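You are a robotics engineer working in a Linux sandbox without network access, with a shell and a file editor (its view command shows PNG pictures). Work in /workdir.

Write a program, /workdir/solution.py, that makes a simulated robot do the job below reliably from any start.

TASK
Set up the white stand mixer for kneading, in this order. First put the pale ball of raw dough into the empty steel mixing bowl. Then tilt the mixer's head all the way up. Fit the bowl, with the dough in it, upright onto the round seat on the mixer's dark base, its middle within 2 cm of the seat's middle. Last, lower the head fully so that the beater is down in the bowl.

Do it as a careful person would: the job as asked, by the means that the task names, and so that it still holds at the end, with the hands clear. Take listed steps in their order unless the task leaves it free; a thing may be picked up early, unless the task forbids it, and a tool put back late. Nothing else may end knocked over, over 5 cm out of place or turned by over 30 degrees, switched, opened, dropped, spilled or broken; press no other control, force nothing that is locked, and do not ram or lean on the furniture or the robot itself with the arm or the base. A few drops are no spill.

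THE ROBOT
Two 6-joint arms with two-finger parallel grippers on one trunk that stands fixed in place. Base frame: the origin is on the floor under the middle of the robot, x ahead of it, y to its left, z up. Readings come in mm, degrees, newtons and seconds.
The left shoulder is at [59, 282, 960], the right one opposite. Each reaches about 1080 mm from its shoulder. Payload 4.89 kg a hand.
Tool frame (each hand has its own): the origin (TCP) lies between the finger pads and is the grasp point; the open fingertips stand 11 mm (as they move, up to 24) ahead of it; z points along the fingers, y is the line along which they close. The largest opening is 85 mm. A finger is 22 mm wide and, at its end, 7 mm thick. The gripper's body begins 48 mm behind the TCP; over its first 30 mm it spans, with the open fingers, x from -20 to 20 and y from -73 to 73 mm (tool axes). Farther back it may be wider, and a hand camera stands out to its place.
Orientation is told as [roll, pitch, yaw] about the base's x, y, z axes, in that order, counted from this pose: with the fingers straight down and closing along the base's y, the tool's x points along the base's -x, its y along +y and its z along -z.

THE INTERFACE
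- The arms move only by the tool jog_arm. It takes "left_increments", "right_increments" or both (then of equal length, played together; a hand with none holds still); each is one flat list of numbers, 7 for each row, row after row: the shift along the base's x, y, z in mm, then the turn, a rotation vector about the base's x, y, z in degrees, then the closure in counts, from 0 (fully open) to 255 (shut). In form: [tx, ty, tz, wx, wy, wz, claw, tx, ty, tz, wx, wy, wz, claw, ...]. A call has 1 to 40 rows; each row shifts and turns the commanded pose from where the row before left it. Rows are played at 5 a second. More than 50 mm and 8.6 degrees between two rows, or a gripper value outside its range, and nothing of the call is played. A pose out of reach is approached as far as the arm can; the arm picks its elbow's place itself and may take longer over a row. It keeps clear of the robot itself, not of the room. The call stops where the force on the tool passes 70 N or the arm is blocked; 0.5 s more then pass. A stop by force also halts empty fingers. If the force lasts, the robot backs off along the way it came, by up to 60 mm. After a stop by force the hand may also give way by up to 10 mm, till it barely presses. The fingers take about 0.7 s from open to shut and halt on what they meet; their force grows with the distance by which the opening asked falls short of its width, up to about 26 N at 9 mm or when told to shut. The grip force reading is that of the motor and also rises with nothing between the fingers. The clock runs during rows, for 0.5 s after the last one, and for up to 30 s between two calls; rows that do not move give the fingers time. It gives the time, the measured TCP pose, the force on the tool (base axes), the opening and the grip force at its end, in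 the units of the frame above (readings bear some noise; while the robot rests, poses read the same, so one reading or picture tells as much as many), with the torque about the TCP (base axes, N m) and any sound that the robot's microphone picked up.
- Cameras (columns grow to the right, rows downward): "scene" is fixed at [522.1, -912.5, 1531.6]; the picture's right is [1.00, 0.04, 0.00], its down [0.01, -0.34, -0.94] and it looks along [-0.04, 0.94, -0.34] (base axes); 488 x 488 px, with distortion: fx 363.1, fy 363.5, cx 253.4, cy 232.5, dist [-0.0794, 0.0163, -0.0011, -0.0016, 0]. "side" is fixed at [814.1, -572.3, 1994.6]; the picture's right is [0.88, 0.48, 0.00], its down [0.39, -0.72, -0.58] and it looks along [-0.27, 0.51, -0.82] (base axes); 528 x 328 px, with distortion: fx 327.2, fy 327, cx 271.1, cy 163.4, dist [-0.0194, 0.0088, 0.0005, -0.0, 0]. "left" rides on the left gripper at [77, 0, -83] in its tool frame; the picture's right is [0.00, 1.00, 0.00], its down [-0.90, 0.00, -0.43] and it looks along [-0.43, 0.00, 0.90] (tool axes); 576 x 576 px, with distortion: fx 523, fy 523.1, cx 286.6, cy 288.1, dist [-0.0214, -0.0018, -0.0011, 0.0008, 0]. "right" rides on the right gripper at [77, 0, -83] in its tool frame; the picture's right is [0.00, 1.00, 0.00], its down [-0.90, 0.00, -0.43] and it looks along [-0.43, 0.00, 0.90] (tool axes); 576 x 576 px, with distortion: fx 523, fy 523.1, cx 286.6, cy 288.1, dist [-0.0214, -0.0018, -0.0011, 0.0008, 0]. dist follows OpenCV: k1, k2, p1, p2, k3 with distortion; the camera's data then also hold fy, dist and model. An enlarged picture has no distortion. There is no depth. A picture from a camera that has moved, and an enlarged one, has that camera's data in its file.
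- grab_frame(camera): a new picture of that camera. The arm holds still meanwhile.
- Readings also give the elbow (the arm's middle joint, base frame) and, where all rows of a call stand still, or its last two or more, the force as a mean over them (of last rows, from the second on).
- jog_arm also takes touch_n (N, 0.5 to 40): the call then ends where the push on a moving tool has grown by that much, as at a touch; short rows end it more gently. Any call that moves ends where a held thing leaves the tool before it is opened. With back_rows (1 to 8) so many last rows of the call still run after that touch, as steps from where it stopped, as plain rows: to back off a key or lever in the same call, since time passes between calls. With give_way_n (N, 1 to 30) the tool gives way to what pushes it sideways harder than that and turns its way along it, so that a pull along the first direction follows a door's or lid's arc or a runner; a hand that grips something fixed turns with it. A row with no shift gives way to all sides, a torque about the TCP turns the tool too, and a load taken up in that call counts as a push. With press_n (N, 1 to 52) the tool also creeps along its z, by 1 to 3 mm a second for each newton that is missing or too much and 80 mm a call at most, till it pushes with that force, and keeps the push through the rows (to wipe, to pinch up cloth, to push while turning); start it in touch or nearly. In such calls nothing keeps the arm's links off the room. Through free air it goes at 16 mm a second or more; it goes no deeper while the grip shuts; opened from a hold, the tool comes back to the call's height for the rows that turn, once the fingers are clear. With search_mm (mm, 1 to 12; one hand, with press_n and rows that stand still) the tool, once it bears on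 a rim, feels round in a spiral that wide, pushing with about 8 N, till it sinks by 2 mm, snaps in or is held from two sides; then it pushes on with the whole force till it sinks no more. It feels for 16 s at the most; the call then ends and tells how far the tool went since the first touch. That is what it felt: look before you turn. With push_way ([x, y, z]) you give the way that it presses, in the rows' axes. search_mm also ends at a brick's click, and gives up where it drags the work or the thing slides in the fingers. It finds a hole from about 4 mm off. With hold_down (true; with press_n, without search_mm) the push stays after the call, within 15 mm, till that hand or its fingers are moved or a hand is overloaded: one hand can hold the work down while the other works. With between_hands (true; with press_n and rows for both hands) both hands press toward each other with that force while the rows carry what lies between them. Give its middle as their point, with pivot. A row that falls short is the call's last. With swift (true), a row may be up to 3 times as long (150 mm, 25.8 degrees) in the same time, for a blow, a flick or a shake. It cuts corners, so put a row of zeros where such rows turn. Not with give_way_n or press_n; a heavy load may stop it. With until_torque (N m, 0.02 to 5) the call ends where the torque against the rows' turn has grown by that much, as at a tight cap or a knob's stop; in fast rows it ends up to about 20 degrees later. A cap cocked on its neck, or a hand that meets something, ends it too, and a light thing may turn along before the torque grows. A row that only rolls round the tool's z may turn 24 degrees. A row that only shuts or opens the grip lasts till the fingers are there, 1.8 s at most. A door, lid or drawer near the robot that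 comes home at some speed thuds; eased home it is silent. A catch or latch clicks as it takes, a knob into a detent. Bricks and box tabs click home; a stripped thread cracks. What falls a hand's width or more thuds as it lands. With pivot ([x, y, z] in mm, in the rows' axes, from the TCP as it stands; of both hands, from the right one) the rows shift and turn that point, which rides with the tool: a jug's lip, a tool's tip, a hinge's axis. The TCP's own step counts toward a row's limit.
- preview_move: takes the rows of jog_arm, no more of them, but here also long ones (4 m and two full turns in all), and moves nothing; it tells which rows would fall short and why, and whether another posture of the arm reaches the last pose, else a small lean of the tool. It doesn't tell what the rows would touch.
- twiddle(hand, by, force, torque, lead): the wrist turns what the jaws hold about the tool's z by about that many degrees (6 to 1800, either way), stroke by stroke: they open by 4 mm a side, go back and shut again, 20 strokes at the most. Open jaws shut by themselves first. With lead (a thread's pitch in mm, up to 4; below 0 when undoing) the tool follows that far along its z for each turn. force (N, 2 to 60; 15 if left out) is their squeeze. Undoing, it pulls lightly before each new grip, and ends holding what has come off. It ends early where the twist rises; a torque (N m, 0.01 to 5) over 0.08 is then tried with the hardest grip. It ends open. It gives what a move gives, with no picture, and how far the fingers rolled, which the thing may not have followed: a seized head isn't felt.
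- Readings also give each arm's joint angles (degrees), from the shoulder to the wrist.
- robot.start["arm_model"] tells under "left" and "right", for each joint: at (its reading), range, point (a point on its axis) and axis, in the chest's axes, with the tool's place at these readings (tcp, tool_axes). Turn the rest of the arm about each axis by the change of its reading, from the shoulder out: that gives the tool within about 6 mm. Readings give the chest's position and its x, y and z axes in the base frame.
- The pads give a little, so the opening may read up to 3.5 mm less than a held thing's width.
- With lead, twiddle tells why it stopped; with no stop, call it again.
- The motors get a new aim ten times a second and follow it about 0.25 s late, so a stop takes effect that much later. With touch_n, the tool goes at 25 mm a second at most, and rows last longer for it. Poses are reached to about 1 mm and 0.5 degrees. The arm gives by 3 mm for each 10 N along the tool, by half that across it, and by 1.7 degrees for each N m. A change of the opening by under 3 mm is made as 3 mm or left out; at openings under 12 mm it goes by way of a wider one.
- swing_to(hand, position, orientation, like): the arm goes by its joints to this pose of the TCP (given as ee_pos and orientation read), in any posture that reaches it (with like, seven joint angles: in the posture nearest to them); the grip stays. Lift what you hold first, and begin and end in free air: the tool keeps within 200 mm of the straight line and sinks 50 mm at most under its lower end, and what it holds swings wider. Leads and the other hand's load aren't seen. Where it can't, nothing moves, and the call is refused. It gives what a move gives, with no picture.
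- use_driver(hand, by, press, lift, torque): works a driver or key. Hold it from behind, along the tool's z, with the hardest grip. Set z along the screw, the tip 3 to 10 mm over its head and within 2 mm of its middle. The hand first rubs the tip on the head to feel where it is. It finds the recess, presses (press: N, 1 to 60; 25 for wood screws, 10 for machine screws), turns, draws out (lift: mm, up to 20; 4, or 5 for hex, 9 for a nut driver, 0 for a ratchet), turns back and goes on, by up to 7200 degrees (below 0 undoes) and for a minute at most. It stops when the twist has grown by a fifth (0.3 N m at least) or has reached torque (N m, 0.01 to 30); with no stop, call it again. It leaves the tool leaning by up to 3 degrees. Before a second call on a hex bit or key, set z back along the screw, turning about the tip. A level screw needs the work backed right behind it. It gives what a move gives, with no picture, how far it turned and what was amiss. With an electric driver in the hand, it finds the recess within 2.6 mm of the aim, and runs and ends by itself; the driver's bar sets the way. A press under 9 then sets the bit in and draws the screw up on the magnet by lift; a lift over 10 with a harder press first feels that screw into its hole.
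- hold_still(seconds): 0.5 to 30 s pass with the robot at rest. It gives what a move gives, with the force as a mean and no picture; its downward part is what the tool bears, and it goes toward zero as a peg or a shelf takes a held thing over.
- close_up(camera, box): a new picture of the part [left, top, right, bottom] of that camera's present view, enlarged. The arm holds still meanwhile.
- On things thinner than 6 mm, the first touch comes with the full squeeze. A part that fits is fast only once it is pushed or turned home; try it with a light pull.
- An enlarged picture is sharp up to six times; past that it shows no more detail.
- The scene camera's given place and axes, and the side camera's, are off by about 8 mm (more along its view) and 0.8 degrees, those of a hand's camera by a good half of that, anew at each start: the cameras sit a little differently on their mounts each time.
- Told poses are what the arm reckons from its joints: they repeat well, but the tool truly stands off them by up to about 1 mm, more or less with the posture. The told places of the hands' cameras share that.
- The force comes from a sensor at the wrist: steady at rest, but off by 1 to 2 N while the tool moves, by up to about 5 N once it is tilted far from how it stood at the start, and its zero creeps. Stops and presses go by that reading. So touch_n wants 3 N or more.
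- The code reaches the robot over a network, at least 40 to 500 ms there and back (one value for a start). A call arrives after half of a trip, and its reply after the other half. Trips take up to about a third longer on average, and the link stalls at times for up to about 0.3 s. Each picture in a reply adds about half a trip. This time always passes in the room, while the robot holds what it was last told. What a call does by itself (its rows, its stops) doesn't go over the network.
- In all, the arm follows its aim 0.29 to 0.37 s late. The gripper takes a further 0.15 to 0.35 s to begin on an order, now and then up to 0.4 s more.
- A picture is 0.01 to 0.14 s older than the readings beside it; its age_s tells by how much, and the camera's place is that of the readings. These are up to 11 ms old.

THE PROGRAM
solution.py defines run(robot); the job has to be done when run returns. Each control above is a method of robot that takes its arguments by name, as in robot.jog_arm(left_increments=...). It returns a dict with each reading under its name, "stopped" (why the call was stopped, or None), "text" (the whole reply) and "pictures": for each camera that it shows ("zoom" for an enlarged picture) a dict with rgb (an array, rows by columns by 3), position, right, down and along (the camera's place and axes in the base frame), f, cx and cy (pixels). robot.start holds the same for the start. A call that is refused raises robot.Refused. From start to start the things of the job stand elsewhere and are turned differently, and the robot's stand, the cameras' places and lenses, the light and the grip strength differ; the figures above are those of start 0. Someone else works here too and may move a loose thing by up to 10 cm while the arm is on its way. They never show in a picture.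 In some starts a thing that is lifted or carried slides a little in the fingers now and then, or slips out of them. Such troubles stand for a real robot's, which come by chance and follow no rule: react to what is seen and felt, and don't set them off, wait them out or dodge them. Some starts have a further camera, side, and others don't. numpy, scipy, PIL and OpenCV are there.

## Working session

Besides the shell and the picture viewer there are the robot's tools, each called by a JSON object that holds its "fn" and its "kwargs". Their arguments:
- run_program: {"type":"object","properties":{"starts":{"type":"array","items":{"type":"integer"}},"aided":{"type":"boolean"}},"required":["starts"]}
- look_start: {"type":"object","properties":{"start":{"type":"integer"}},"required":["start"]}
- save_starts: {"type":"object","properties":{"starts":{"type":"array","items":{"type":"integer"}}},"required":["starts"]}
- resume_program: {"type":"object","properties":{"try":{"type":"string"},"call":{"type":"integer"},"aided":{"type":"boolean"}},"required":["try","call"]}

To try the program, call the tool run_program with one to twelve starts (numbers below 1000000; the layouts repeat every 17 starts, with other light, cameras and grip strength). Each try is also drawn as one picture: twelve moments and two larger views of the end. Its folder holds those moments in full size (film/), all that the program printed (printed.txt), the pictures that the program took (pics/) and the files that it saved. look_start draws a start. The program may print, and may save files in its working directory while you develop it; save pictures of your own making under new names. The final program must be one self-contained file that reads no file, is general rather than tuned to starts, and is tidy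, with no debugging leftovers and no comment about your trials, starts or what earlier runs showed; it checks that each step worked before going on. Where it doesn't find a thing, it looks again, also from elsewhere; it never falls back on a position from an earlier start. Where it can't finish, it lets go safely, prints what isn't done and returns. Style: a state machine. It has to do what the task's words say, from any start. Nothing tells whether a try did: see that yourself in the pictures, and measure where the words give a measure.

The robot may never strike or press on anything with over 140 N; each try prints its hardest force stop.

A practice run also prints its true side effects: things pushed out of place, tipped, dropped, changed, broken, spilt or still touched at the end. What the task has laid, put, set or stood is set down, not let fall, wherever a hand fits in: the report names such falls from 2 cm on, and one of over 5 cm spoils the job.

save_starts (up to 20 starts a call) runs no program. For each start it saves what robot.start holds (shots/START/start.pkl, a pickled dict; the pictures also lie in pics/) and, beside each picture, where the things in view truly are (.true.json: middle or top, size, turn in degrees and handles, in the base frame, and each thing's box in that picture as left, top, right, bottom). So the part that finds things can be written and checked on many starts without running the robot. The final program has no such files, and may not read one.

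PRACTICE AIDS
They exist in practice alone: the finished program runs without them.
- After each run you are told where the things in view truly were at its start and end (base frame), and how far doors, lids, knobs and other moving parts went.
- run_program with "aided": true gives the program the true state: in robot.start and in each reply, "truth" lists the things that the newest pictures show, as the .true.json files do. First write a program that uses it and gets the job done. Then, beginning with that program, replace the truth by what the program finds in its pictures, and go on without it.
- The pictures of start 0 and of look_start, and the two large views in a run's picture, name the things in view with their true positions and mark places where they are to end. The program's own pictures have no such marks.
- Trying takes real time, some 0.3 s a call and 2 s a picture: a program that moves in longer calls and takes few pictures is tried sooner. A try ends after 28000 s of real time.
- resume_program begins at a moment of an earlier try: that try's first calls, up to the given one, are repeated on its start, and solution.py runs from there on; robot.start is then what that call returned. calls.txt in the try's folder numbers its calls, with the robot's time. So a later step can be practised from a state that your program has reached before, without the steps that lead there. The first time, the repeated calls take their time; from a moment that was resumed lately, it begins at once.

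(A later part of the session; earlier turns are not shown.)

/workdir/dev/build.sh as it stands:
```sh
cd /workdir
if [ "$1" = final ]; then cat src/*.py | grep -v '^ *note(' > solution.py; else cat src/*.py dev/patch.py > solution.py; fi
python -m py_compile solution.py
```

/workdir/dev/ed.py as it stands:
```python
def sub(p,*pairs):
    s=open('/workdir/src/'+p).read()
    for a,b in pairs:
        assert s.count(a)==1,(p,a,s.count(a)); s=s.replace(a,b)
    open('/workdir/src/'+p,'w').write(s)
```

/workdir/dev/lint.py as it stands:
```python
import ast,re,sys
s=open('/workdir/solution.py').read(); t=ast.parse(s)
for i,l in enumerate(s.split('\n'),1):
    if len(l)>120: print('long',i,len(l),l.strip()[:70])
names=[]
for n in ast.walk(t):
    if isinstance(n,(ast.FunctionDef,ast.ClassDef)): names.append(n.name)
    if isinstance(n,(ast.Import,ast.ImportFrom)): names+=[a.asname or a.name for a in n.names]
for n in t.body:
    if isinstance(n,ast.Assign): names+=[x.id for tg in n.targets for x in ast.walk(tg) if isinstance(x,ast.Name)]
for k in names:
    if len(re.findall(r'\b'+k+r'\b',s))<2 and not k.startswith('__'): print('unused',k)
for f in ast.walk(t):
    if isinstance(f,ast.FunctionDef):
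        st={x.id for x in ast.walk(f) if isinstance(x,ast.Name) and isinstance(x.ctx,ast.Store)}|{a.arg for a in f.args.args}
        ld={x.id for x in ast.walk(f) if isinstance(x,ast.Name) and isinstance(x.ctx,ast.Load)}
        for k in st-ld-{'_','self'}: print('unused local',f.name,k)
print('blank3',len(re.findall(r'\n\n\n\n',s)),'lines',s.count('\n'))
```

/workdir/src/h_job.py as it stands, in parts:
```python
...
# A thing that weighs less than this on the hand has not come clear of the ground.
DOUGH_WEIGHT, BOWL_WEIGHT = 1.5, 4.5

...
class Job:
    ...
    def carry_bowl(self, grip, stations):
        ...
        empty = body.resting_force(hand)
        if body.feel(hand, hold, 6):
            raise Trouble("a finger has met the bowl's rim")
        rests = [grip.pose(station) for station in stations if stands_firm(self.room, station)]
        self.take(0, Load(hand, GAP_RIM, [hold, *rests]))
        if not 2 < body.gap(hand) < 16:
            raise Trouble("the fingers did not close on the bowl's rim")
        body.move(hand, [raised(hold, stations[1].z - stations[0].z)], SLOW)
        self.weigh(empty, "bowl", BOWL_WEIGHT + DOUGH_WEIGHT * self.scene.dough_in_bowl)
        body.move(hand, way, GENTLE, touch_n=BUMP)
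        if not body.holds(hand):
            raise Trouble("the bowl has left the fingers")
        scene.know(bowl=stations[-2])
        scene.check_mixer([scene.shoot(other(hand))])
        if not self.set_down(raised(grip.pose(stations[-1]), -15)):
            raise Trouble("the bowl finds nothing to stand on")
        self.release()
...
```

```bash
cd /workdir && python - <<'EOF'
import sys
sys.path.insert(0,'dev')
from ed import sub
sub('h_job.py',
 ("DOUGH_WEIGHT, BOWL_WEIGHT = 1.5, 4.5", "DOUGH_WEIGHT, BOWL_WEIGHT, FILLED_WEIGHT = 1.5, 4.0, 7.0"),
 ("BOWL_WEIGHT + DOUGH_WEIGHT * self.scene.dough_in_bowl", "FILLED_WEIGHT if scene.dough_in_bowl else BOWL_WEIGHT"),
)
EOF
sh dev/build.sh final && python dev/lint.py; grep -n 'note(' solution.py; wc -l solution.py; cp solution.py dev/final_v3.py; sed -n 1,330p solution.py
```

```text
blank3 0 lines 1919
1919 solution.py
"""Set up a stand mixer: dough into the bowl, head up, bowl onto the seat, head down.

Lengths are in mm, angles in degrees, forces in N, all in the robot's base frame.
"""
import itertools
import math
from dataclasses import astuple, dataclass, replace

import cv2
import numpy as np
from scipy import ndimage
from scipy.spatial import ConvexHull
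from scipy.spatial.transform import Rotation, Slerp

HANDS = ("left", "right")
X, Y, Z = np.eye(3)
TOOL_DOWN = np.diag([-1.0, 1.0, -1.0])

# A hand's camera in the tool's axes: its place, and its right, down and viewing directions as columns.
CAMERA_PLACE = np.array([77.0, 0.0, -83.0])
CAMERA_AXES = np.column_stack([Y, [-0.9025, 0, -0.4308], [-0.4308, 0, 0.9025]])

# The counter.
TOP = 910.0
COUNTER_DEPTH = 625.0
SURVEYED = 780.0

# The mixer, in its own axes: forward, sideways, and up from the counter.
SEAT = np.array([70.0, 0.0, 41.0])
HINGE = np.array([-135.0, 0.0, 232.0])
GRIP_BAR = np.array([166.0, 0.0, 288.0])
HEAD_UP = 50.0

# The bowl: its wall as (radius, height), and its ear, the loop handle, likewise.
RIM_RADIUS, RIM_HEIGHT = 99.0, 150.0
BOWL_WALL = np.array([[0, 4], [42, 4], [45, 14], [72, 35], [88, 65], [97, 105], [99, 150.0]])
BOWL_EAR = np.array([[99, 135], [120, 135], [131, 122], [131, 77], [120, 64], [90, 60.0]])
EAR_SHIFT = 18.0


class Trouble(Exception):
    """A step did not work out; the text says what was seen or felt."""


# ---------------------------------------------------------------- geometry

def unit(v):
    v = np.asarray(v, float)
    return v / np.linalg.norm(v, axis=-1, keepdims=True)


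def heading(angle):
    return np.array([math.cos(math.radians(angle)), math.sin(math.radians(angle)), 0.0])


def bearing(v):
    return math.degrees(math.atan2(v[1], v[0]))


def wrap(angle):
    return (angle + 180.0) % 360.0 - 180.0


def turn(axis, angle):
    return Rotation.from_rotvec(unit(axis) * angle, degrees=True).as_matrix()


def turn_between(a, b):
    return Rotation.from_matrix(b @ a.T).as_rotvec(degrees=True)


def tool_axes(along, closing):
    z = unit(along)
    y = unit(closing - z * (closing @ z))
    return np.column_stack([np.cross(y, z), y, z])


def leaning(yaw, lean, towards):
    """Tool turned by yaw, its fingers leaning from straight down towards a bearing."""
    return turn(np.cross(heading(towards), Z), lean) @ turn(Z, yaw) @ TOOL_DOWN


def densify(poses, step=20.0, twist=5.0):
    """Poses (place, axes) along the straight legs between the given ones."""
    out = [poses[0]]
    for (p, a), (q, b) in zip(poses, poses[1:]):
        w = turn_between(a, b)
        n = max(1, math.ceil(np.linalg.norm(q - p) / step), math.ceil(np.linalg.norm(w) / twist))
        share = np.arange(1, n + 1)[:, None] / n
        out += zip(p + (q - p) * share, Rotation.from_rotvec(w * share, degrees=True).as_matrix() @ a)
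    return out


@dataclass(frozen=True)
class Mixer:
    x: float
    y: float
    facing: float
    tilt: float = 0.0

    @property
    def forward(self):
        return heading(self.facing)

    @property
    def sideways(self):
        return heading(self.facing + 90)

    def frame(self, head=False):
        """Origin and axes of the body, or of the tilting head."""
        origin = np.array([self.x, self.y, TOP])
        axes = np.column_stack([self.forward, self.sideways, Z])
        if head:
            tilted = axes @ turn(-Y, self.tilt)
            return origin + axes @ HINGE - tilted @ HINGE, tilted
        return origin, axes

    def place(self, points, head=False):
        origin, axes = self.frame(head)
        return origin + points @ axes.T

    def local(self, points, head=False):
        origin, axes = self.frame(head)
        return (points - origin) @ axes


@dataclass(frozen=True)
class Bowl:
    x: float
    y: float
    z: float = TOP
    ear: float = 0.0

    @property
    def foot(self):
        return np.array([self.x, self.y, self.z])

    @property
    def middle(self):
        """The middle of the bowl's outline with its ear, at the height of its foot."""
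        return self.foot + EAR_SHIFT * heading(self.ear)

    def ring(self, radius, height, angles):
        a = np.radians(angles)
        return self.foot + np.column_stack([radius * np.cos(a), radius * np.sin(a), np.full(len(a), height)])

    def ear_points(self, profile=BOWL_EAR):
        return self.foot + profile[:, :1] * heading(self.ear) + profile[:, 1:] * Z


# ---------------------------------------------------------------- arms and clearance

# The right upper arm's middle line while that hand is parked, and how far the robot keeps the left arm from it.
PARKED_UPPER_ARM, ARMS_APART = np.array([[165.0, -335.0, 960.0], [215.0, -395.0, 1380.0]]), 110.0


class Arm:
    """Kinematics of one arm, elbow up, for many poses at once, and its outline as balls."""

    def __init__(self, start, hand):
        model = start["arm_model"][hand]
        point, axis = np.array(model["point"]), np.array(model["axis"])
        across = unit(axis[1])
        self.mirror = np.array([1.0, 1.0 if hand == "left" else -1.0, 1.0])
        self.base = (np.array(start["chest position"]) + point[0]) * self.mirror
        self.offsets = (point[[1, 3, 5]] - point[0]) @ across * self.mirror[1]
        self.upper = np.linalg.norm(np.cross(point[3] - point[1], across))
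        self.fore = np.linalg.norm(np.cross(point[4] - point[3], across))
        self.wrist = abs((point[6] - point[5]) @ axis[5])
        self.tool = abs((np.array(model["tcp"]) - point[5]) @ axis[6])
        self.limits = np.delete(np.array(model["range"]), 2, axis=0)
        self.limits[2, 0] = 14.0
        self.limits[4] = 12.0, 168.0
        self.neighbour = PARKED_UPPER_ARM * self.mirror

    def joints(self, places, axes):
        """Joint angles for tool poses; NaN where a pose is out of reach."""
        x, z = axes[:, :, 0] * self.mirror, axes[:, :, 2] * self.mirror
        centre = places * self.mirror - self.tool * z - self.base
        with np.errstate(invalid="ignore", divide="ignore"):
            pan = (np.arctan2(centre[:, 1], centre[:, 0])
                   - np.arcsin(self.offsets[2] / np.hypot(centre[:, 0], centre[:, 1])))
            out = np.column_stack([np.cos(pan), np.sin(pan), 0 * pan])
            across = np.cross(Z, out)
            link = unit(np.cross(z, across))
            end = centre - self.wrist * link
            far, high = (end * out).sum(1), end[:, 2]
            elbow = np.arccos((far ** 2 + high ** 2 - self.upper ** 2 - self.fore ** 2)
                              / (2 * self.upper * self.fore))
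            lift = np.arctan2(far, high) - np.arctan2(self.fore * np.sin(elbow),
                                                      self.upper + self.fore * np.cos(elbow))
            pitch = lift + elbow + np.arctan2(link[:, 2], (link * out).sum(1))
            swing = np.pi / 2 + np.arcsin((z * across).sum(1))
        roll = np.arctan2((np.cross(link, x) * z).sum(1), -(link * x).sum(1))
        return np.degrees(np.column_stack([-pan, lift, elbow, pitch, swing, roll]))

    def slack(self, q):
        """How far each posture stays inside the joints' ranges."""
        gap = np.minimum(q - self.limits[:, 0], self.limits[:, 1] - q).min(1)
        return np.nan_to_num(gap, nan=-90.0)

    def chain(self, q):
        """Corner points of the arm from the shoulder out, and the tool's place and axes."""
        pan, lift, elbow, pitch, swing, roll = np.radians(np.nan_to_num(q)).T[:, :, None]
        out = np.cos(pan) * X - np.sin(pan) * Y
        across = np.cross(Z, out)

        def raised(angle):
            return np.sin(angle) * out + np.cos(angle) * Z

        bend = self.base + self.upper * raised(lift)
        end = bend + self.fore * raised(lift + elbow)
        link = raised(lift + elbow - pitch + np.pi / 2)
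        z = np.sin(swing) * np.cross(across, link) - np.cos(swing) * across
        x = -np.cos(roll) * link + np.sin(roll) * np.cross(z, link)
        first, second, third = (d * across for d in self.offsets)
        centre = end + third + self.wrist * link
        points = [self.base + first, bend + first, bend + second, end + second,
                   end + second + 20 * across, end + third, end + third - 20 * link,
                   centre, centre - 20 * z, centre + 135 * z]
        x, z = x * self.mirror, z * self.mirror
        return (np.stack(points, 1) * self.mirror, (centre * self.mirror) + self.tool * z,
                np.stack([x, np.cross(z, x), z], 2))

    def balls(self, q, tool):
        """Centres and radii of balls that cover the arm and a tool outline (x, y, z, radius)."""
        points, places, axes = self.chain(q)
        centres, radii = [], []
        for a, b, count, radius in ((0, 1, 8, 62), (1, 2, 3, 66), (2, 3, 10, 48), (4, 5, 5, 48),
                                    (6, 7, 4, 48), (8, 9, 6, 45)):
            share = np.linspace(0, 1, count)[:, None]
            centres.append(points[:, a, None] * (1 - share) + points[:, b, None] * share)
            radii += [radius] * count
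        centres.append(places[:, None] + np.einsum("nij,kj->nki", axes, tool[:, :3]))
        return np.concatenate(centres, 1), np.concatenate([radii, tool[:, 3]])


def gripper(gap, fingers=True):
    """Outline of the gripper with its camera, as balls (x, y, z, radius) in tool axes."""
    balls = [(0, 0, -85, 39), (84, 0, -98, 25), (55, 0, -112, 20), (-48, 0, -100, 22)]
    for side in (-1, 1):
        balls += [(0, side * (36 + gap / 6), -62, 23), (0, side * (16 + gap * 0.42), -34, 16)]
        if fingers:
            balls += [(0, side * (gap / 2 + 2), z, 10) for z in (-12, 8)]
    return np.array(balls, float)


def box_distance(points, low, high):
    low, high = np.array(low, float), np.array(high, float)
    d = np.abs(points - (low + high) / 2) - (high - low) / 2
    return np.linalg.norm(np.maximum(d, 0), axis=-1) + np.minimum(d.max(-1), 0)


def line_distance(points, line):
    best = np.inf
    for a, b in zip(line, line[1:]):
        share = np.clip((points - a) @ (b - a) / ((b - a) @ (b - a)), 0, 1)
        best = np.minimum(best, np.linalg.norm(points - a - share[..., None] * (b - a), axis=-1))
    return best


BODY_BOXES = (((-175, -127, 0), (175, 127, 38)), ((-160, -60, 0), (-40, 60, 230)))
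HEAD_BOXES = (((-172, -66, 224), (140, 66, 348)), ((-115, 60, 258), (-55, 90, 318)),
              ((32, -38, 205), (108, 38, 230)), ((63, -52, 72), (77, 52, 210)),
              ((135, -48, 281), (173, 48, 295)))


@dataclass(frozen=True)
class Room:
    """What an arm has to keep clear of."""
    edge: float
    mixer: Mixer = None
    bowl: Bowl = None
    posts: tuple = ()
    balls: tuple = None

    def distance(self, points):
        d = box_distance(points, (self.edge - 40, -3000, 0), (3000, 3000, TOP))
        d = np.minimum(d, self.edge + COUNTER_DEPTH - 10 - points[..., 0])
        d = np.minimum(d, np.hypot(np.maximum(self.edge - points[..., 0], 0),
                                   np.maximum(SURVEYED - np.abs(points[..., 1]), 0)))
        for x, y, radius, top in self.posts:
            aside, above = np.hypot(points[..., 0] - x, points[..., 1] - y) - radius, points[..., 2] - top
            d = np.minimum(d, np.hypot(np.maximum(aside, 0), np.maximum(above, 0))
                           + np.minimum(np.maximum(aside, above), 0))
        if self.mixer:
            for head, boxes in ((False, BODY_BOXES), (True, HEAD_BOXES)):
                local = self.mixer.local(points, head)
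                for box in boxes:
                    d = np.minimum(d, box_distance(local, *box))
        if self.bowl:
            local = points - self.bowl.foot
            section = np.stack([np.hypot(local[..., 0], local[..., 1]), local[..., 2]], -1)
            d = np.minimum(d, line_distance(section, BOWL_WALL) - 2)
            d = np.minimum(d, line_distance(points, self.bowl.ear_points()) - 5)
        if self.balls:
            for centre, radius in zip(*self.balls):
                d = np.minimum(d, np.linalg.norm(points - centre, axis=-1) - radius)
        return d

    def clearance(self, arm, q, tool):
        """Least distance of the arm from the room in each posture; far below 0 if out of reach."""
        slack = arm.slack(q)
        gap = slack - 100.0
        ok = slack >= 0
        if ok.any():
            centres, radii = arm.balls(q[ok], tool)
            distance = np.minimum(self.distance(centres), line_distance(centres, arm.neighbour) - ARMS_APART)
            gap[ok] = (distance - radii).min(1)
        return gap


# ---------------------------------------------------------------- choosing grips and ways

OPEN, GAP_BAR, GAP_RIM, GAP_DOUGH, PINCH = 85.0, 50.0, 42.0, 50.0, 12.0
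DOUGH_HELD = np.array([(-42, 0, 24, 33), (0, 0, 22, 38), (42, 0, 24, 33)], float)
RIM_DEPTH = 24.0
WALL_SLOPE = 3.0
DOUGH_LIFT, BOWL_LIFT = 80.0, 28.0

# The beater drags the bowl back a little as it comes down, so the bowl is set ahead of the seat's middle.
SEAT_AIM = SEAT + 3 * X

# The least clearance of a way that is planned, of one that has to do, and of one that has been begun.
ROOMY, TIGHT, BEGUN = 5.5, 1.5, -2.0


def first_found(plans):
    return next(filter(None, plans), None)
```

{"fn": "run_program", "kwargs": {"starts": [234560,234561,234562,234563,234564,234565,234566,234567,234568], "aided": false}}

```text
start 234560: the program ran to its end; ended at 398 s after 227 calls; force stops 0; side effects: none; picture: runs/023_start234560/film.png
truly, at the start (base frame, mm): ball of dough middle [680.0, -350.0, 929.0]; mixer bowl top [661.0, 234.0, 916.0], turned 0.0 degrees; stand mixer head middle [751.0, -57.0, 1196.0], turned to -0.0 degrees (shut 0.0, open 50.0); mixer bowl middle [679.0, 234.0, 985.0], turned 0.0 degrees; stand mixer middle [741.0, -60.0, 1022.0], turned -75.0 degrees; stand mixer beater middle [674.0, -79.0, 1041.0], turned to 0.0 degrees (shut 0.0, open 180.0); stand mixer speed dial middle [842.0, -108.0, 1198.0], turned to 0.0 degrees (shut 0.0, open 120.0); kettle switch middle [721.0, 433.0, 948.0], turned to 0.0 degrees (shut 0.0, open 14.0); kettle lid middle [819.0, 485.0, 1125.0], turned to -0.0 degrees (shut 0.0, open 82.0); kettle middle [818.0, 457.0, 1024.0], turned -90.0 degrees
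truly, at the end (base frame, mm): ball of dough middle [683.0, -78.0, 984.0]; mixer bowl top [667.0, -67.0, 957.0], turned -76.0 degrees; stand mixer head middle [752.0, -57.0, 1197.0], turned to 0.6 degrees (shut 0.0, open 50.0); mixer bowl middle [672.0, -85.0, 1026.0], turned -76.0 degrees; stand mixer middle [741.0, -60.0, 1022.0], turned -75.0 degrees
truly, parts that move: stand mixer head turns from 0 (shut) to 50 (open) degrees: -0 at the start, -0 to 50 on the way, 0.6 at the end; stand mixer beater turns from 0 (shut) to 180 (open) degrees: 0 at the start, 0 to 41.4 on the way, 37.9 at the end; stand mixer speed dial turns from 0 (shut) to 120 (open) degrees: 0 at the start, 0 to 0 on the way, 0 at the end; kettle switch turns from 0 (shut) to 14 (open) degrees: 0 at the start, 0 to 0 on the way, 0 at the end; kettle lid turns from 0 (shut) to 82 (open) degrees: -0 at the start, -0 to -0 on the way, -0 at the end; top oven counter drawer slides from 0 (shut) to 475 (open) mm: 0 at the start, 0 to 0 on the way, 0 at the end; second oven counter drawer slides from 0 (shut) to 475 (open) mm: 0 at the start, 0 to 0 on the way, 0 at the end
Done: the dough is in the bowl, the bowl on its seat and the head down.

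start 234561: the program ran to its end; ended at 506 s after 267 calls; force stops 0; side effects: none; picture: runs/023_start234561/film.png
truly, at the start (base frame, mm): ball of dough middle [730.0, -400.0, 929.0]; mixer bowl top [729.0, 161.0, 916.0], turned 0.0 degrees; stand mixer head middle [993.0, -97.0, 1196.0], turned to -0.0 degrees (shut 0.0, open 50.0); mixer bowl middle [747.0, 161.0, 985.0], turned 0.0 degrees; stand mixer middle [982.0, -97.0, 1022.0], turned -93.0 degrees; kettle switch middle [771.0, 383.0, 948.0], turned to 0.0 degrees (shut 0.0, open 14.0); kettle lid middle [869.0, 435.0, 1125.0], turned to -0.0 degrees (shut 0.0, open 82.0); kettle middle [868.0, 407.0, 1024.0], turned -90.0 degrees
truly, at the end (base frame, mm): ball of dough middle [907.0, -104.0, 987.0]; mixer bowl top [891.0, -88.0, 957.0], turned -94.0 degrees; stand mixer head middle [969.0, -93.0, 1196.0], turned to 0.3 degrees (shut 0.0, open 50.0); mixer bowl middle [890.0, -106.0, 1026.0], turned -94.0 degrees; stand mixer middle [958.0, -93.0, 1022.0], turned -90.0 degrees; kettle lid middle [869.0, 435.0, 1125.0], turned to -0.0 degrees (shut 0.0, open 82.0)
truly, parts that move: stand mixer head turns from 0 (shut) to 50 (open) degrees: -0 at the start, -0 to 50 on the way, 0.3 at the end; kettle switch turns from 0 (shut) to 14 (open) degrees: 0 at the start, 0 to 0 on the way, 0 at the end; kettle lid turns from 0 (shut) to 82 (open) degrees: -0 at the start, -0 to -0 on the way, -0 at the end; stand mixer beater turns from 0 (shut) to 180 (open) degrees: 0 at the start, -13.3 to 0.4 on the way, -13.3 at the end; stand mixer speed dial turns from 0 (shut) to 120 (open) degrees: 0 at the start, 0 to 0 on the way, 0 at the end; top oven counter drawer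 slides from 0 (shut) to 475 (open) mm: 0 at the start, 0 to 0 on the way, 0 at the end; second oven counter drawer slides from 0 (shut) to 475 (open) mm: 0 at the start, 0 to 0 on the way, 0 at the end
Done: the dough is in the bowl, the bowl on its seat and the head down.

start 234562: the program ran to its end; ended at 457 s after 244 calls; force stops 0; side effects: none; picture: runs/023_start234562/film.png
truly, at the start (base frame, mm): ball of dough middle [680.0, -450.0, 929.0]; stand mixer head middle [925.0, -266.0, 1196.0], turned to -0.0 degrees (shut 0.0, open 50.0); mixer bowl middle [722.0, 111.0, 985.0], turned 0.0 degrees; stand mixer middle [923.0, -277.0, 1022.0], turned -11.0 degrees; kettle lid middle [819.0, 385.0, 1125.0], turned to -0.0 degrees (shut 0.0, open 82.0); kettle switch middle [721.0, 333.0, 948.0], turned to 0.0 degrees (shut 0.0, open 14.0); kettle middle [818.0, 357.0, 1024.0], turned -90.0 degrees; kettle base middle [818.0, 388.0, 921.0], turned -90.0 degrees
truly, at the end (base frame, mm): ball of dough middle [904.0, -329.0, 986.0]; mixer bowl top [898.0, -345.0, 957.0], turned -16.0 degrees; stand mixer head middle [925.0, -266.0, 1196.0], turned to 0.3 degrees (shut 0.0, open 50.0); mixer bowl middle [916.0, -350.0, 1026.0], turned -16.0 degrees; stand mixer middle [923.0, -277.0, 1022.0], turned -11.0 degrees
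truly, parts that move: stand mixer head turns from 0 (shut) to 50 (open) degrees: -0 at the start, -0 to 50 on the way, 0.3 at the end; kettle lid turns from 0 (shut) to 82 (open) degrees: -0 at the start, -0 to -0 on the way, -0 at the end; kettle switch turns from 0 (shut) to 14 (open) degrees: 0 at the start, 0 to 0 on the way, 0 at the end; stand mixer beater turns from 0 (shut) to 180 (open) degrees: 0 at the start, 0 to 47.9 on the way, 46.3 at the end; stand mixer speed dial turns from 0 (shut) to 120 (open) degrees: 0 at the start, 0 to 0 on the way, 0 at the end; top oven counter drawer slides from 0 (shut) to 475 (open) mm: 0 at the start, 0 to 0 on the way, 0 at the end; second oven counter drawer slides from 0 (shut) to 475 (open) mm: 0 at the start, 0 to 0 on the way, 0 at the end
Done: the dough is in the bowl, the bowl on its seat and the head down.

start 234563: the program ran to its end; ended at 682 s after 440 calls; force stops 0; side effects: none; picture: runs/023_start234563/film.png
truly, at the start (base frame, mm): ball of dough middle [680.0, -350.0, 929.0]; mixer bowl top [633.0, 223.0, 916.0], turned 0.0 degrees; stand mixer head middle [694.0, -62.0, 1196.0], turned to -0.0 degrees (shut 0.0, open 50.0); mixer bowl middle [651.0, 223.0, 985.0], turned 0.0 degrees; stand mixer middle [683.0, -62.0, 1022.0], turned -90.0 degrees; stand mixer speed dial middle [768.0, -134.0, 1198.0], turned to 0.0 degrees (shut 0.0, open 120.0); stand mixer beater middle [613.0, -62.0, 1041.0], turned to 0.0 degrees (shut 0.0, open 180.0); kettle switch middle [721.0, 433.0, 948.0], turned to 0.0 degrees (shut 0.0, open 14.0); kettle lid middle [819.0, 485.0, 1125.0], turned to -0.0 degrees (shut 0.0, open 82.0); kettle middle [818.0, 457.0, 1024.0], turned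 -90.0 degrees
truly, at the end (base frame, mm): ball of dough middle [607.0, -85.0, 986.0]; mixer bowl top [612.0, -63.0, 957.0], turned -96.0 degrees; stand mixer head middle [694.0, -62.0, 1196.0], turned to 0.3 degrees (shut 0.0, open 50.0); mixer bowl middle [611.0, -81.0, 1026.0], turned -96.0 degrees; stand mixer middle [683.0, -62.0, 1022.0], turned -90.0 degrees
truly, parts that move: stand mixer head turns from 0 (shut) to 50 (open) degrees: -0 at the start, -0 to 50 on the way, 0.3 at the end; stand mixer speed dial turns from 0 (shut) to 120 (open) degrees: 0 at the start, 0 to 0 on the way, 0 at the end; stand mixer beater turns from 0 (shut) to 180 (open) degrees: 0 at the start, -80.8 to 0.1 on the way, -80.8 at the end; kettle switch turns from 0 (shut) to 14 (open) degrees: 0 at the start, 0 to 0 on the way, 0 at the end; kettle lid turns from 0 (shut) to 82 (open) degrees: -0 at the start, -0 to -0 on the way, -0 at the end; top oven counter drawer slides from 0 (shut) to 475 (open) mm: 0 at the start, 0 to 0 on the way, 0 at the end; second oven counter drawer slides from 0 (shut) to 475 (open) mm: 0 at the start, 0 to 0 on the way, 0 at the end
Done: the dough is in the bowl, the bowl on its seat and the head down.

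start 234564: the program ran to its end; ended at 378 s after 219 calls; force stops 0; side effects: none; picture: runs/023_start234564/film.png
truly, at the start (base frame, mm): ball of dough middle [730.0, -400.0, 929.0]; stand mixer head middle [947.0, -174.0, 1196.0], turned to -0.0 degrees (shut 0.0, open 50.0); mixer bowl middle [830.0, 83.0, 985.0], turned 0.0 degrees; stand mixer middle [937.0, -174.0, 1022.0], turned -92.0 degrees; kettle switch middle [771.0, 383.0, 948.0], turned to 0.0 degrees (shut 0.0, open 14.0); kettle lid middle [869.0, 435.0, 1125.0], turned to -0.0 degrees (shut 0.0, open 82.0); kettle middle [868.0, 407.0, 1024.0], turned -90.0 degrees
truly, at the end (base frame, mm): ball of dough middle [884.0, -179.0, 986.0]; mixer bowl top [869.0, -162.0, 957.0], turned -75.0 degrees; stand mixer head middle [947.0, -174.0, 1197.0], turned to 0.4 degrees (shut 0.0, open 50.0); mixer bowl middle [873.0, -180.0, 1026.0], turned -75.0 degrees; stand mixer middle [937.0, -174.0, 1022.0], turned -92.0 degrees
truly, parts that move: stand mixer head turns from 0 (shut) to 50 (open) degrees: -0 at the start, -0 to 50 on the way, 0.4 at the end; kettle switch turns from 0 (shut) to 14 (open) degrees: 0 at the start, 0 to 0 on the way, 0 at the end; kettle lid turns from 0 (shut) to 82 (open) degrees: -0 at the start, -0 to -0 on the way, -0 at the end; stand mixer beater turns from 0 (shut) to 180 (open) degrees: -0 at the start, -1.2 to -0 on the way, -1.2 at the end; stand mixer speed dial turns from 0 (shut) to 120 (open) degrees: 0 at the start, 0 to 0 on the way, 0 at the end; top oven counter drawer slides from 0 (shut) to 475 (open) mm: 0 at the start, 0 to 0 on the way, 0 at the end; second oven counter drawer slides from 0 (shut) to 475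 (open) mm: 0 at the start, 0 to 0 on the way, 0 at the end
Done: the dough is in the bowl, the bowl on its seat and the head down.

start 234565: the program ran to its end; ended at 498 s after 270 calls; force stops 0; side effects: none; picture: runs/023_start234565/film.png
truly, at the start (base frame, mm): ball of dough middle [680.0, -400.0, 929.0]; stand mixer head middle [781.0, -105.0, 1196.0], turned to -0.0 degrees (shut 0.0, open 50.0); mixer bowl middle [773.0, 153.0, 985.0], turned 0.0 degrees; stand mixer middle [770.0, -104.0, 1022.0], turned -94.0 degrees; stand mixer beater middle [700.0, -99.0, 1041.0], turned to 0.0 degrees (shut 0.0, open 180.0); stand mixer speed dial middle [850.0, -182.0, 1198.0], turned to 0.0 degrees (shut 0.0, open 120.0); kettle lid middle [819.0, 435.0, 1125.0], turned to -0.0 degrees (shut 0.0, open 82.0); kettle switch middle [721.0, 383.0, 948.0], turned to 0.0 degrees (shut 0.0, open 14.0); kettle middle [818.0, 407.0, 1024.0], turned -90.0 degrees
truly, at the end (base frame, mm): ball of dough middle [714.0, -102.0, 985.0]; mixer bowl top [707.0, -91.0, 957.0], turned -92.0 degrees; stand mixer head middle [781.0, -105.0, 1197.0], turned to 0.5 degrees (shut 0.0, open 50.0); mixer bowl middle [706.0, -109.0, 1026.0], turned -92.0 degrees; stand mixer middle [770.0, -104.0, 1022.0], turned -94.0 degrees
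truly, parts that move: stand mixer head turns from 0 (shut) to 50 (open) degrees: -0 at the start, -0 to 50 on the way, 0.5 at the end; stand mixer beater turns from 0 (shut) to 180 (open) degrees: 0 at the start, -14.2 to 0.1 on the way, -12.3 at the end; stand mixer speed dial turns from 0 (shut) to 120 (open) degrees: 0 at the start, 0 to 0 on the way, 0 at the end; kettle lid turns from 0 (shut) to 82 (open) degrees: -0 at the start, -0 to -0 on the way, -0 at the end; kettle switch turns from 0 (shut) to 14 (open) degrees: 0 at the start, 0 to 0 on the way, 0 at the end; top oven counter drawer slides from 0 (shut) to 475 (open) mm: 0 at the start, 0 to 0 on the way, 0 at the end; second oven counter drawer slides from 0 (shut) to 475 (open) mm: 0 at the start, 0 to 0 on the way, 0 at the end
Done: the dough is in the bowl, the bowl on its seat and the head down.

start 234566: the program ran to its end; ended at 407 s after 217 calls; force stops 0; side effects: none; picture: runs/023_start234566/film.png
truly, at the start (base frame, mm): ball of dough middle [680.0, -350.0, 929.0]; mixer bowl top [616.0, 219.0, 916.0], turned 0.0 degrees; stand mixer head middle [715.0, -105.0, 1196.0], turned to -0.0 degrees (shut 0.0, open 50.0); mixer bowl middle [634.0, 219.0, 985.0], turned 0.0 degrees; stand mixer middle [704.0, -106.0, 1022.0], turned -88.0 degrees; stand mixer beater middle [634.0, -109.0, 1041.0], turned to 0.0 degrees (shut 0.0, open 180.0); stand mixer speed dial middle [792.0, -175.0, 1198.0], turned to 0.0 degrees (shut 0.0, open 120.0); kettle switch middle [721.0, 433.0, 948.0], turned to 0.0 degrees (shut 0.0, open 14.0); kettle lid middle [819.0, 485.0, 1125.0], turned to -0.0 degrees (shut 0.0, open 82.0); kettle middle [818.0, 457.0, 1024.0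], turned -90.0 degrees
truly, at the end (base frame, mm): ball of dough middle [647.0, -123.0, 985.0]; mixer bowl top [642.0, -107.0, 957.0], turned -87.0 degrees; stand mixer head middle [715.0, -105.0, 1196.0], turned to 0.3 degrees (shut 0.0, open 50.0); mixer bowl middle [643.0, -125.0, 1026.0], turned -87.0 degrees; stand mixer middle [704.0, -106.0, 1022.0], turned -88.0 degrees
truly, parts that move: stand mixer head turns from 0 (shut) to 50 (open) degrees: -0 at the start, -0 to 50 on the way, 0.3 at the end; stand mixer beater turns from 0 (shut) to 180 (open) degrees: 0 at the start, -47.7 to 0.1 on the way, -47.7 at the end; stand mixer speed dial turns from 0 (shut) to 120 (open) degrees: 0 at the start, 0 to 0 on the way, 0 at the end; kettle switch turns from 0 (shut) to 14 (open) degrees: 0 at the start, 0 to 0 on the way, 0 at the end; kettle lid turns from 0 (shut) to 82 (open) degrees: -0 at the start, -0 to -0 on the way, -0 at the end; top oven counter drawer slides from 0 (shut) to 475 (open) mm: 0 at the start, 0 to 0 on the way, 0 at the end; second oven counter drawer slides from 0 (shut) to 475 (open) mm: 0 at the start, 0 to 0 on the way, 0 at the end
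Done: the dough is in the bowl, the bowl on its seat and the head down.

start 234567: the program ran to its end; ended at 384 s after 220 calls; force stops 0; side effects: none; picture: runs/023_start234567/film.png
truly, at the start (base frame, mm): ball of dough middle [680.0, -450.0, 929.0]; stand mixer head middle [949.0, -179.0, 1196.0], turned to -0.0 degrees (shut 0.0, open 50.0); mixer bowl middle [643.0, 58.0, 985.0], turned 0.0 degrees; stand mixer middle [949.0, -190.0, 1022.0], turned -2.0 degrees; kettle lid middle [819.0, 385.0, 1125.0], turned to -0.0 degrees (shut 0.0, open 82.0); kettle switch middle [721.0, 333.0, 948.0], turned to 0.0 degrees (shut 0.0, open 14.0); kettle middle [818.0, 357.0, 1024.0], turned -90.0 degrees; kettle base middle [818.0, 388.0, 921.0], turned -90.0 degrees
truly, at the end (base frame, mm): ball of dough middle [957.0, -251.0, 985.0]; mixer bowl top [943.0, -252.0, 957.0], turned 1.0 degrees; stand mixer head middle [949.0, -179.0, 1196.0], turned to 0.4 degrees (shut 0.0, open 50.0); mixer bowl middle [961.0, -251.0, 1026.0], turned 1.0 degrees; stand mixer middle [949.0, -190.0, 1022.0], turned -2.0 degrees; stand mixer speed dial middle [1025.0, -108.0, 1198.0], turned to 0.0 degrees (shut 0.0, open 120.0); kettle lid middle [819.0, 385.0, 1125.0], turned to -0.0 degrees (shut 0.0, open 82.0)
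truly, parts that move: stand mixer head turns from 0 (shut) to 50 (open) degrees: -0 at the start, -0 to 50 on the way, 0.4 at the end; kettle lid turns from 0 (shut) to 82 (open) degrees: -0 at the start, -0 to -0 on the way, -0 at the end; kettle switch turns from 0 (shut) to 14 (open) degrees: 0 at the start, 0 to 0 on the way, 0 at the end; stand mixer beater turns from 0 (shut) to 180 (open) degrees: 0 at the start, -20.4 to 0.1 on the way, -20.2 at the end; stand mixer speed dial turns from 0 (shut) to 120 (open) degrees: 0 at the start, 0 to 0 on the way, 0 at the end; top oven counter drawer slides from 0 (shut) to 475 (open) mm: 0 at the start, 0 to 0 on the way, 0 at the end; second oven counter drawer slides from 0 (shut) to 475 (open) mm: 0 at the start, 0 to 0 on the way, 0 at the end
Done: the dough is in the bowl, the bowl on its seat and the head down.

start 234568: the program ran to its end; ended at 431 s after 231 calls; force stops 0; side effects: none; picture: runs/023_start234568/film.png
truly, at the start (base frame, mm): ball of dough middle [680.0, -350.0, 929.0]; mixer bowl top [678.0, 161.0, 916.0], turned 0.0 degrees; stand mixer head middle [913.0, -212.0, 1196.0], turned to -0.0 degrees (shut 0.0, open 50.0); mixer bowl middle [696.0, 161.0, 985.0], turned 0.0 degrees; stand mixer middle [913.0, -201.0, 1022.0], turned -180.0 degrees; stand mixer speed dial middle [841.0, -287.0, 1198.0], turned to 0.0 degrees (shut 0.0, open 120.0); kettle switch middle [721.0, 433.0, 948.0], turned to 0.0 degrees (shut 0.0, open 14.0); kettle lid middle [819.0, 485.0, 1125.0], turned to -0.0 degrees (shut 0.0, open 82.0); kettle middle [818.0, 457.0, 1024.0], turned -90.0 degrees
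truly, at the end (base frame, mm): ball of dough middle [916.0, -130.0, 983.0]; mixer bowl top [904.0, -126.0, 957.0], turned -1.0 degrees; stand mixer head middle [913.0, -213.0, 1197.0], turned to 0.8 degrees (shut 0.0, open 50.0); mixer bowl middle [922.0, -126.0, 1026.0], turned -1.0 degrees; stand mixer middle [913.0, -201.0, 1022.0], turned -180.0 degrees; stand mixer speed dial middle [841.0, -287.0, 1199.0], turned to 0.0 degrees (shut 0.0, open 120.0)
truly, parts that move: stand mixer head turns from 0 (shut) to 50 (open) degrees: -0 at the start, -0 to 50 on the way, 0.8 at the end; stand mixer speed dial turns from 0 (shut) to 120 (open) degrees: 0 at the start, 0 to 0 on the way, 0 at the end; kettle switch turns from 0 (shut) to 14 (open) degrees: 0 at the start, 0 to 0 on the way, 0 at the end; kettle lid turns from 0 (shut) to 82 (open) degrees: -0 at the start, -0 to -0 on the way, -0 at the end; stand mixer beater turns from 0 (shut) to 180 (open) degrees: 0 at the start, 0 to 18.2 on the way, 17.7 at the end; top oven counter drawer slides from 0 (shut) to 475 (open) mm: 0 at the start, 0 to 0 on the way, 0 at the end; second oven counter drawer slides from 0 (shut) to 475 (open) mm: 0 at the start, 0 to 0 on the way, 0 at the end
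Done: the dough is in the bowl, the bowl on its seat and the head down.
```

```bash
cd /workdir && cmp solution.py dev/final_v3.py && cat dev/meas.py && python dev/meas.py <<'EOF'
234560 741 -60 -75 672 -85 -76 683 -78
234561 958 -93 -90 890 -106 -94 907 -104
234562 923 -277 -11 916 -350 -16 904 -329
234563 683 -62 -90 611 -81 -96 607 -85
234564 937 -174 -92 873 -180 -75 884 -179
234565 770 -104 -94 706 -109 -92 714 -102
234566 704 -106 -88 643 -125 -87 647 -123
234567 949 -190 -2 961 -251 1 957 -251
234568 913 -201 -180 922 -126 -1 916 -130
EOF
for d in runs/023_*; do echo "$d: $(cat $d/printed.txt | tr '\n' '|')"; done
```

```text
import sys,math
def h(a): return complex(math.cos(math.radians(a)),math.sin(math.radians(a)))
for line in sys.stdin:
    if not line.strip(): continue
    s,mx,my,mt,bx,by,bt,dx,dy=map(float,line.split())
    seat=complex(mx,my)+70*h(mt-90); axis=complex(bx,by)-18.3*h(bt)
    print(int(s),'bowl axis off seat %.1f'%abs(axis-seat),' box middle off %.1f'%abs(complex(bx,by)-seat),' dough off axis %.0f'%abs(complex(dx,dy)-axis))
234560 bowl axis off seat 12.3  box middle off 7.0  dough off axis 19
234561 bowl axis off seat 6.2  box middle off 13.2  dough off axis 23
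234562 bowl axis off seat 11.3  box middle off 7.7  dough off axis 17
234563 bowl axis off seat 0.8  box middle off 19.1  dough off axis 23
234564 bowl axis off seat 9.3  box middle off 10.3  dough off axis 23
234565 bowl axis off seat 10.6  box middle off 11.5  dough off axis 13
234566 bowl axis off seat 8.2  box middle off 18.8  dough off axis 17
234567 bowl axis off seat 9.5  box middle off 17.0  dough off axis 14
234568 bowl axis off seat 10.7  box middle off 10.3  dough off axis 13
runs/023_start234560: Done: the dough is in the bowl, the bowl on its seat and the head down.|
runs/023_start234561: Done: the dough is in the bowl, the bowl on its seat and the head down.|
runs/023_start234562: Done: the dough is in the bowl, the bowl on its seat and the head down.|
runs/023_start234563: Done: the dough is in the bowl, the bowl on its seat and the head down.|
runs/023_start234564: Done: the dough is in the bowl, the bowl on its seat and the head down.|
runs/023_start234565: Done: the dough is in the bowl, the bowl on its seat and the head down.|
runs/023_start234566: Done: the dough is in the bowl, the bowl on its seat and the head down.|
runs/023_start234567: Done: the dough is in the bowl, the bowl on its seat and the head down.|
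runs/023_start234568: Done: the dough is in the bowl, the bowl on its seat and the head down.|
```

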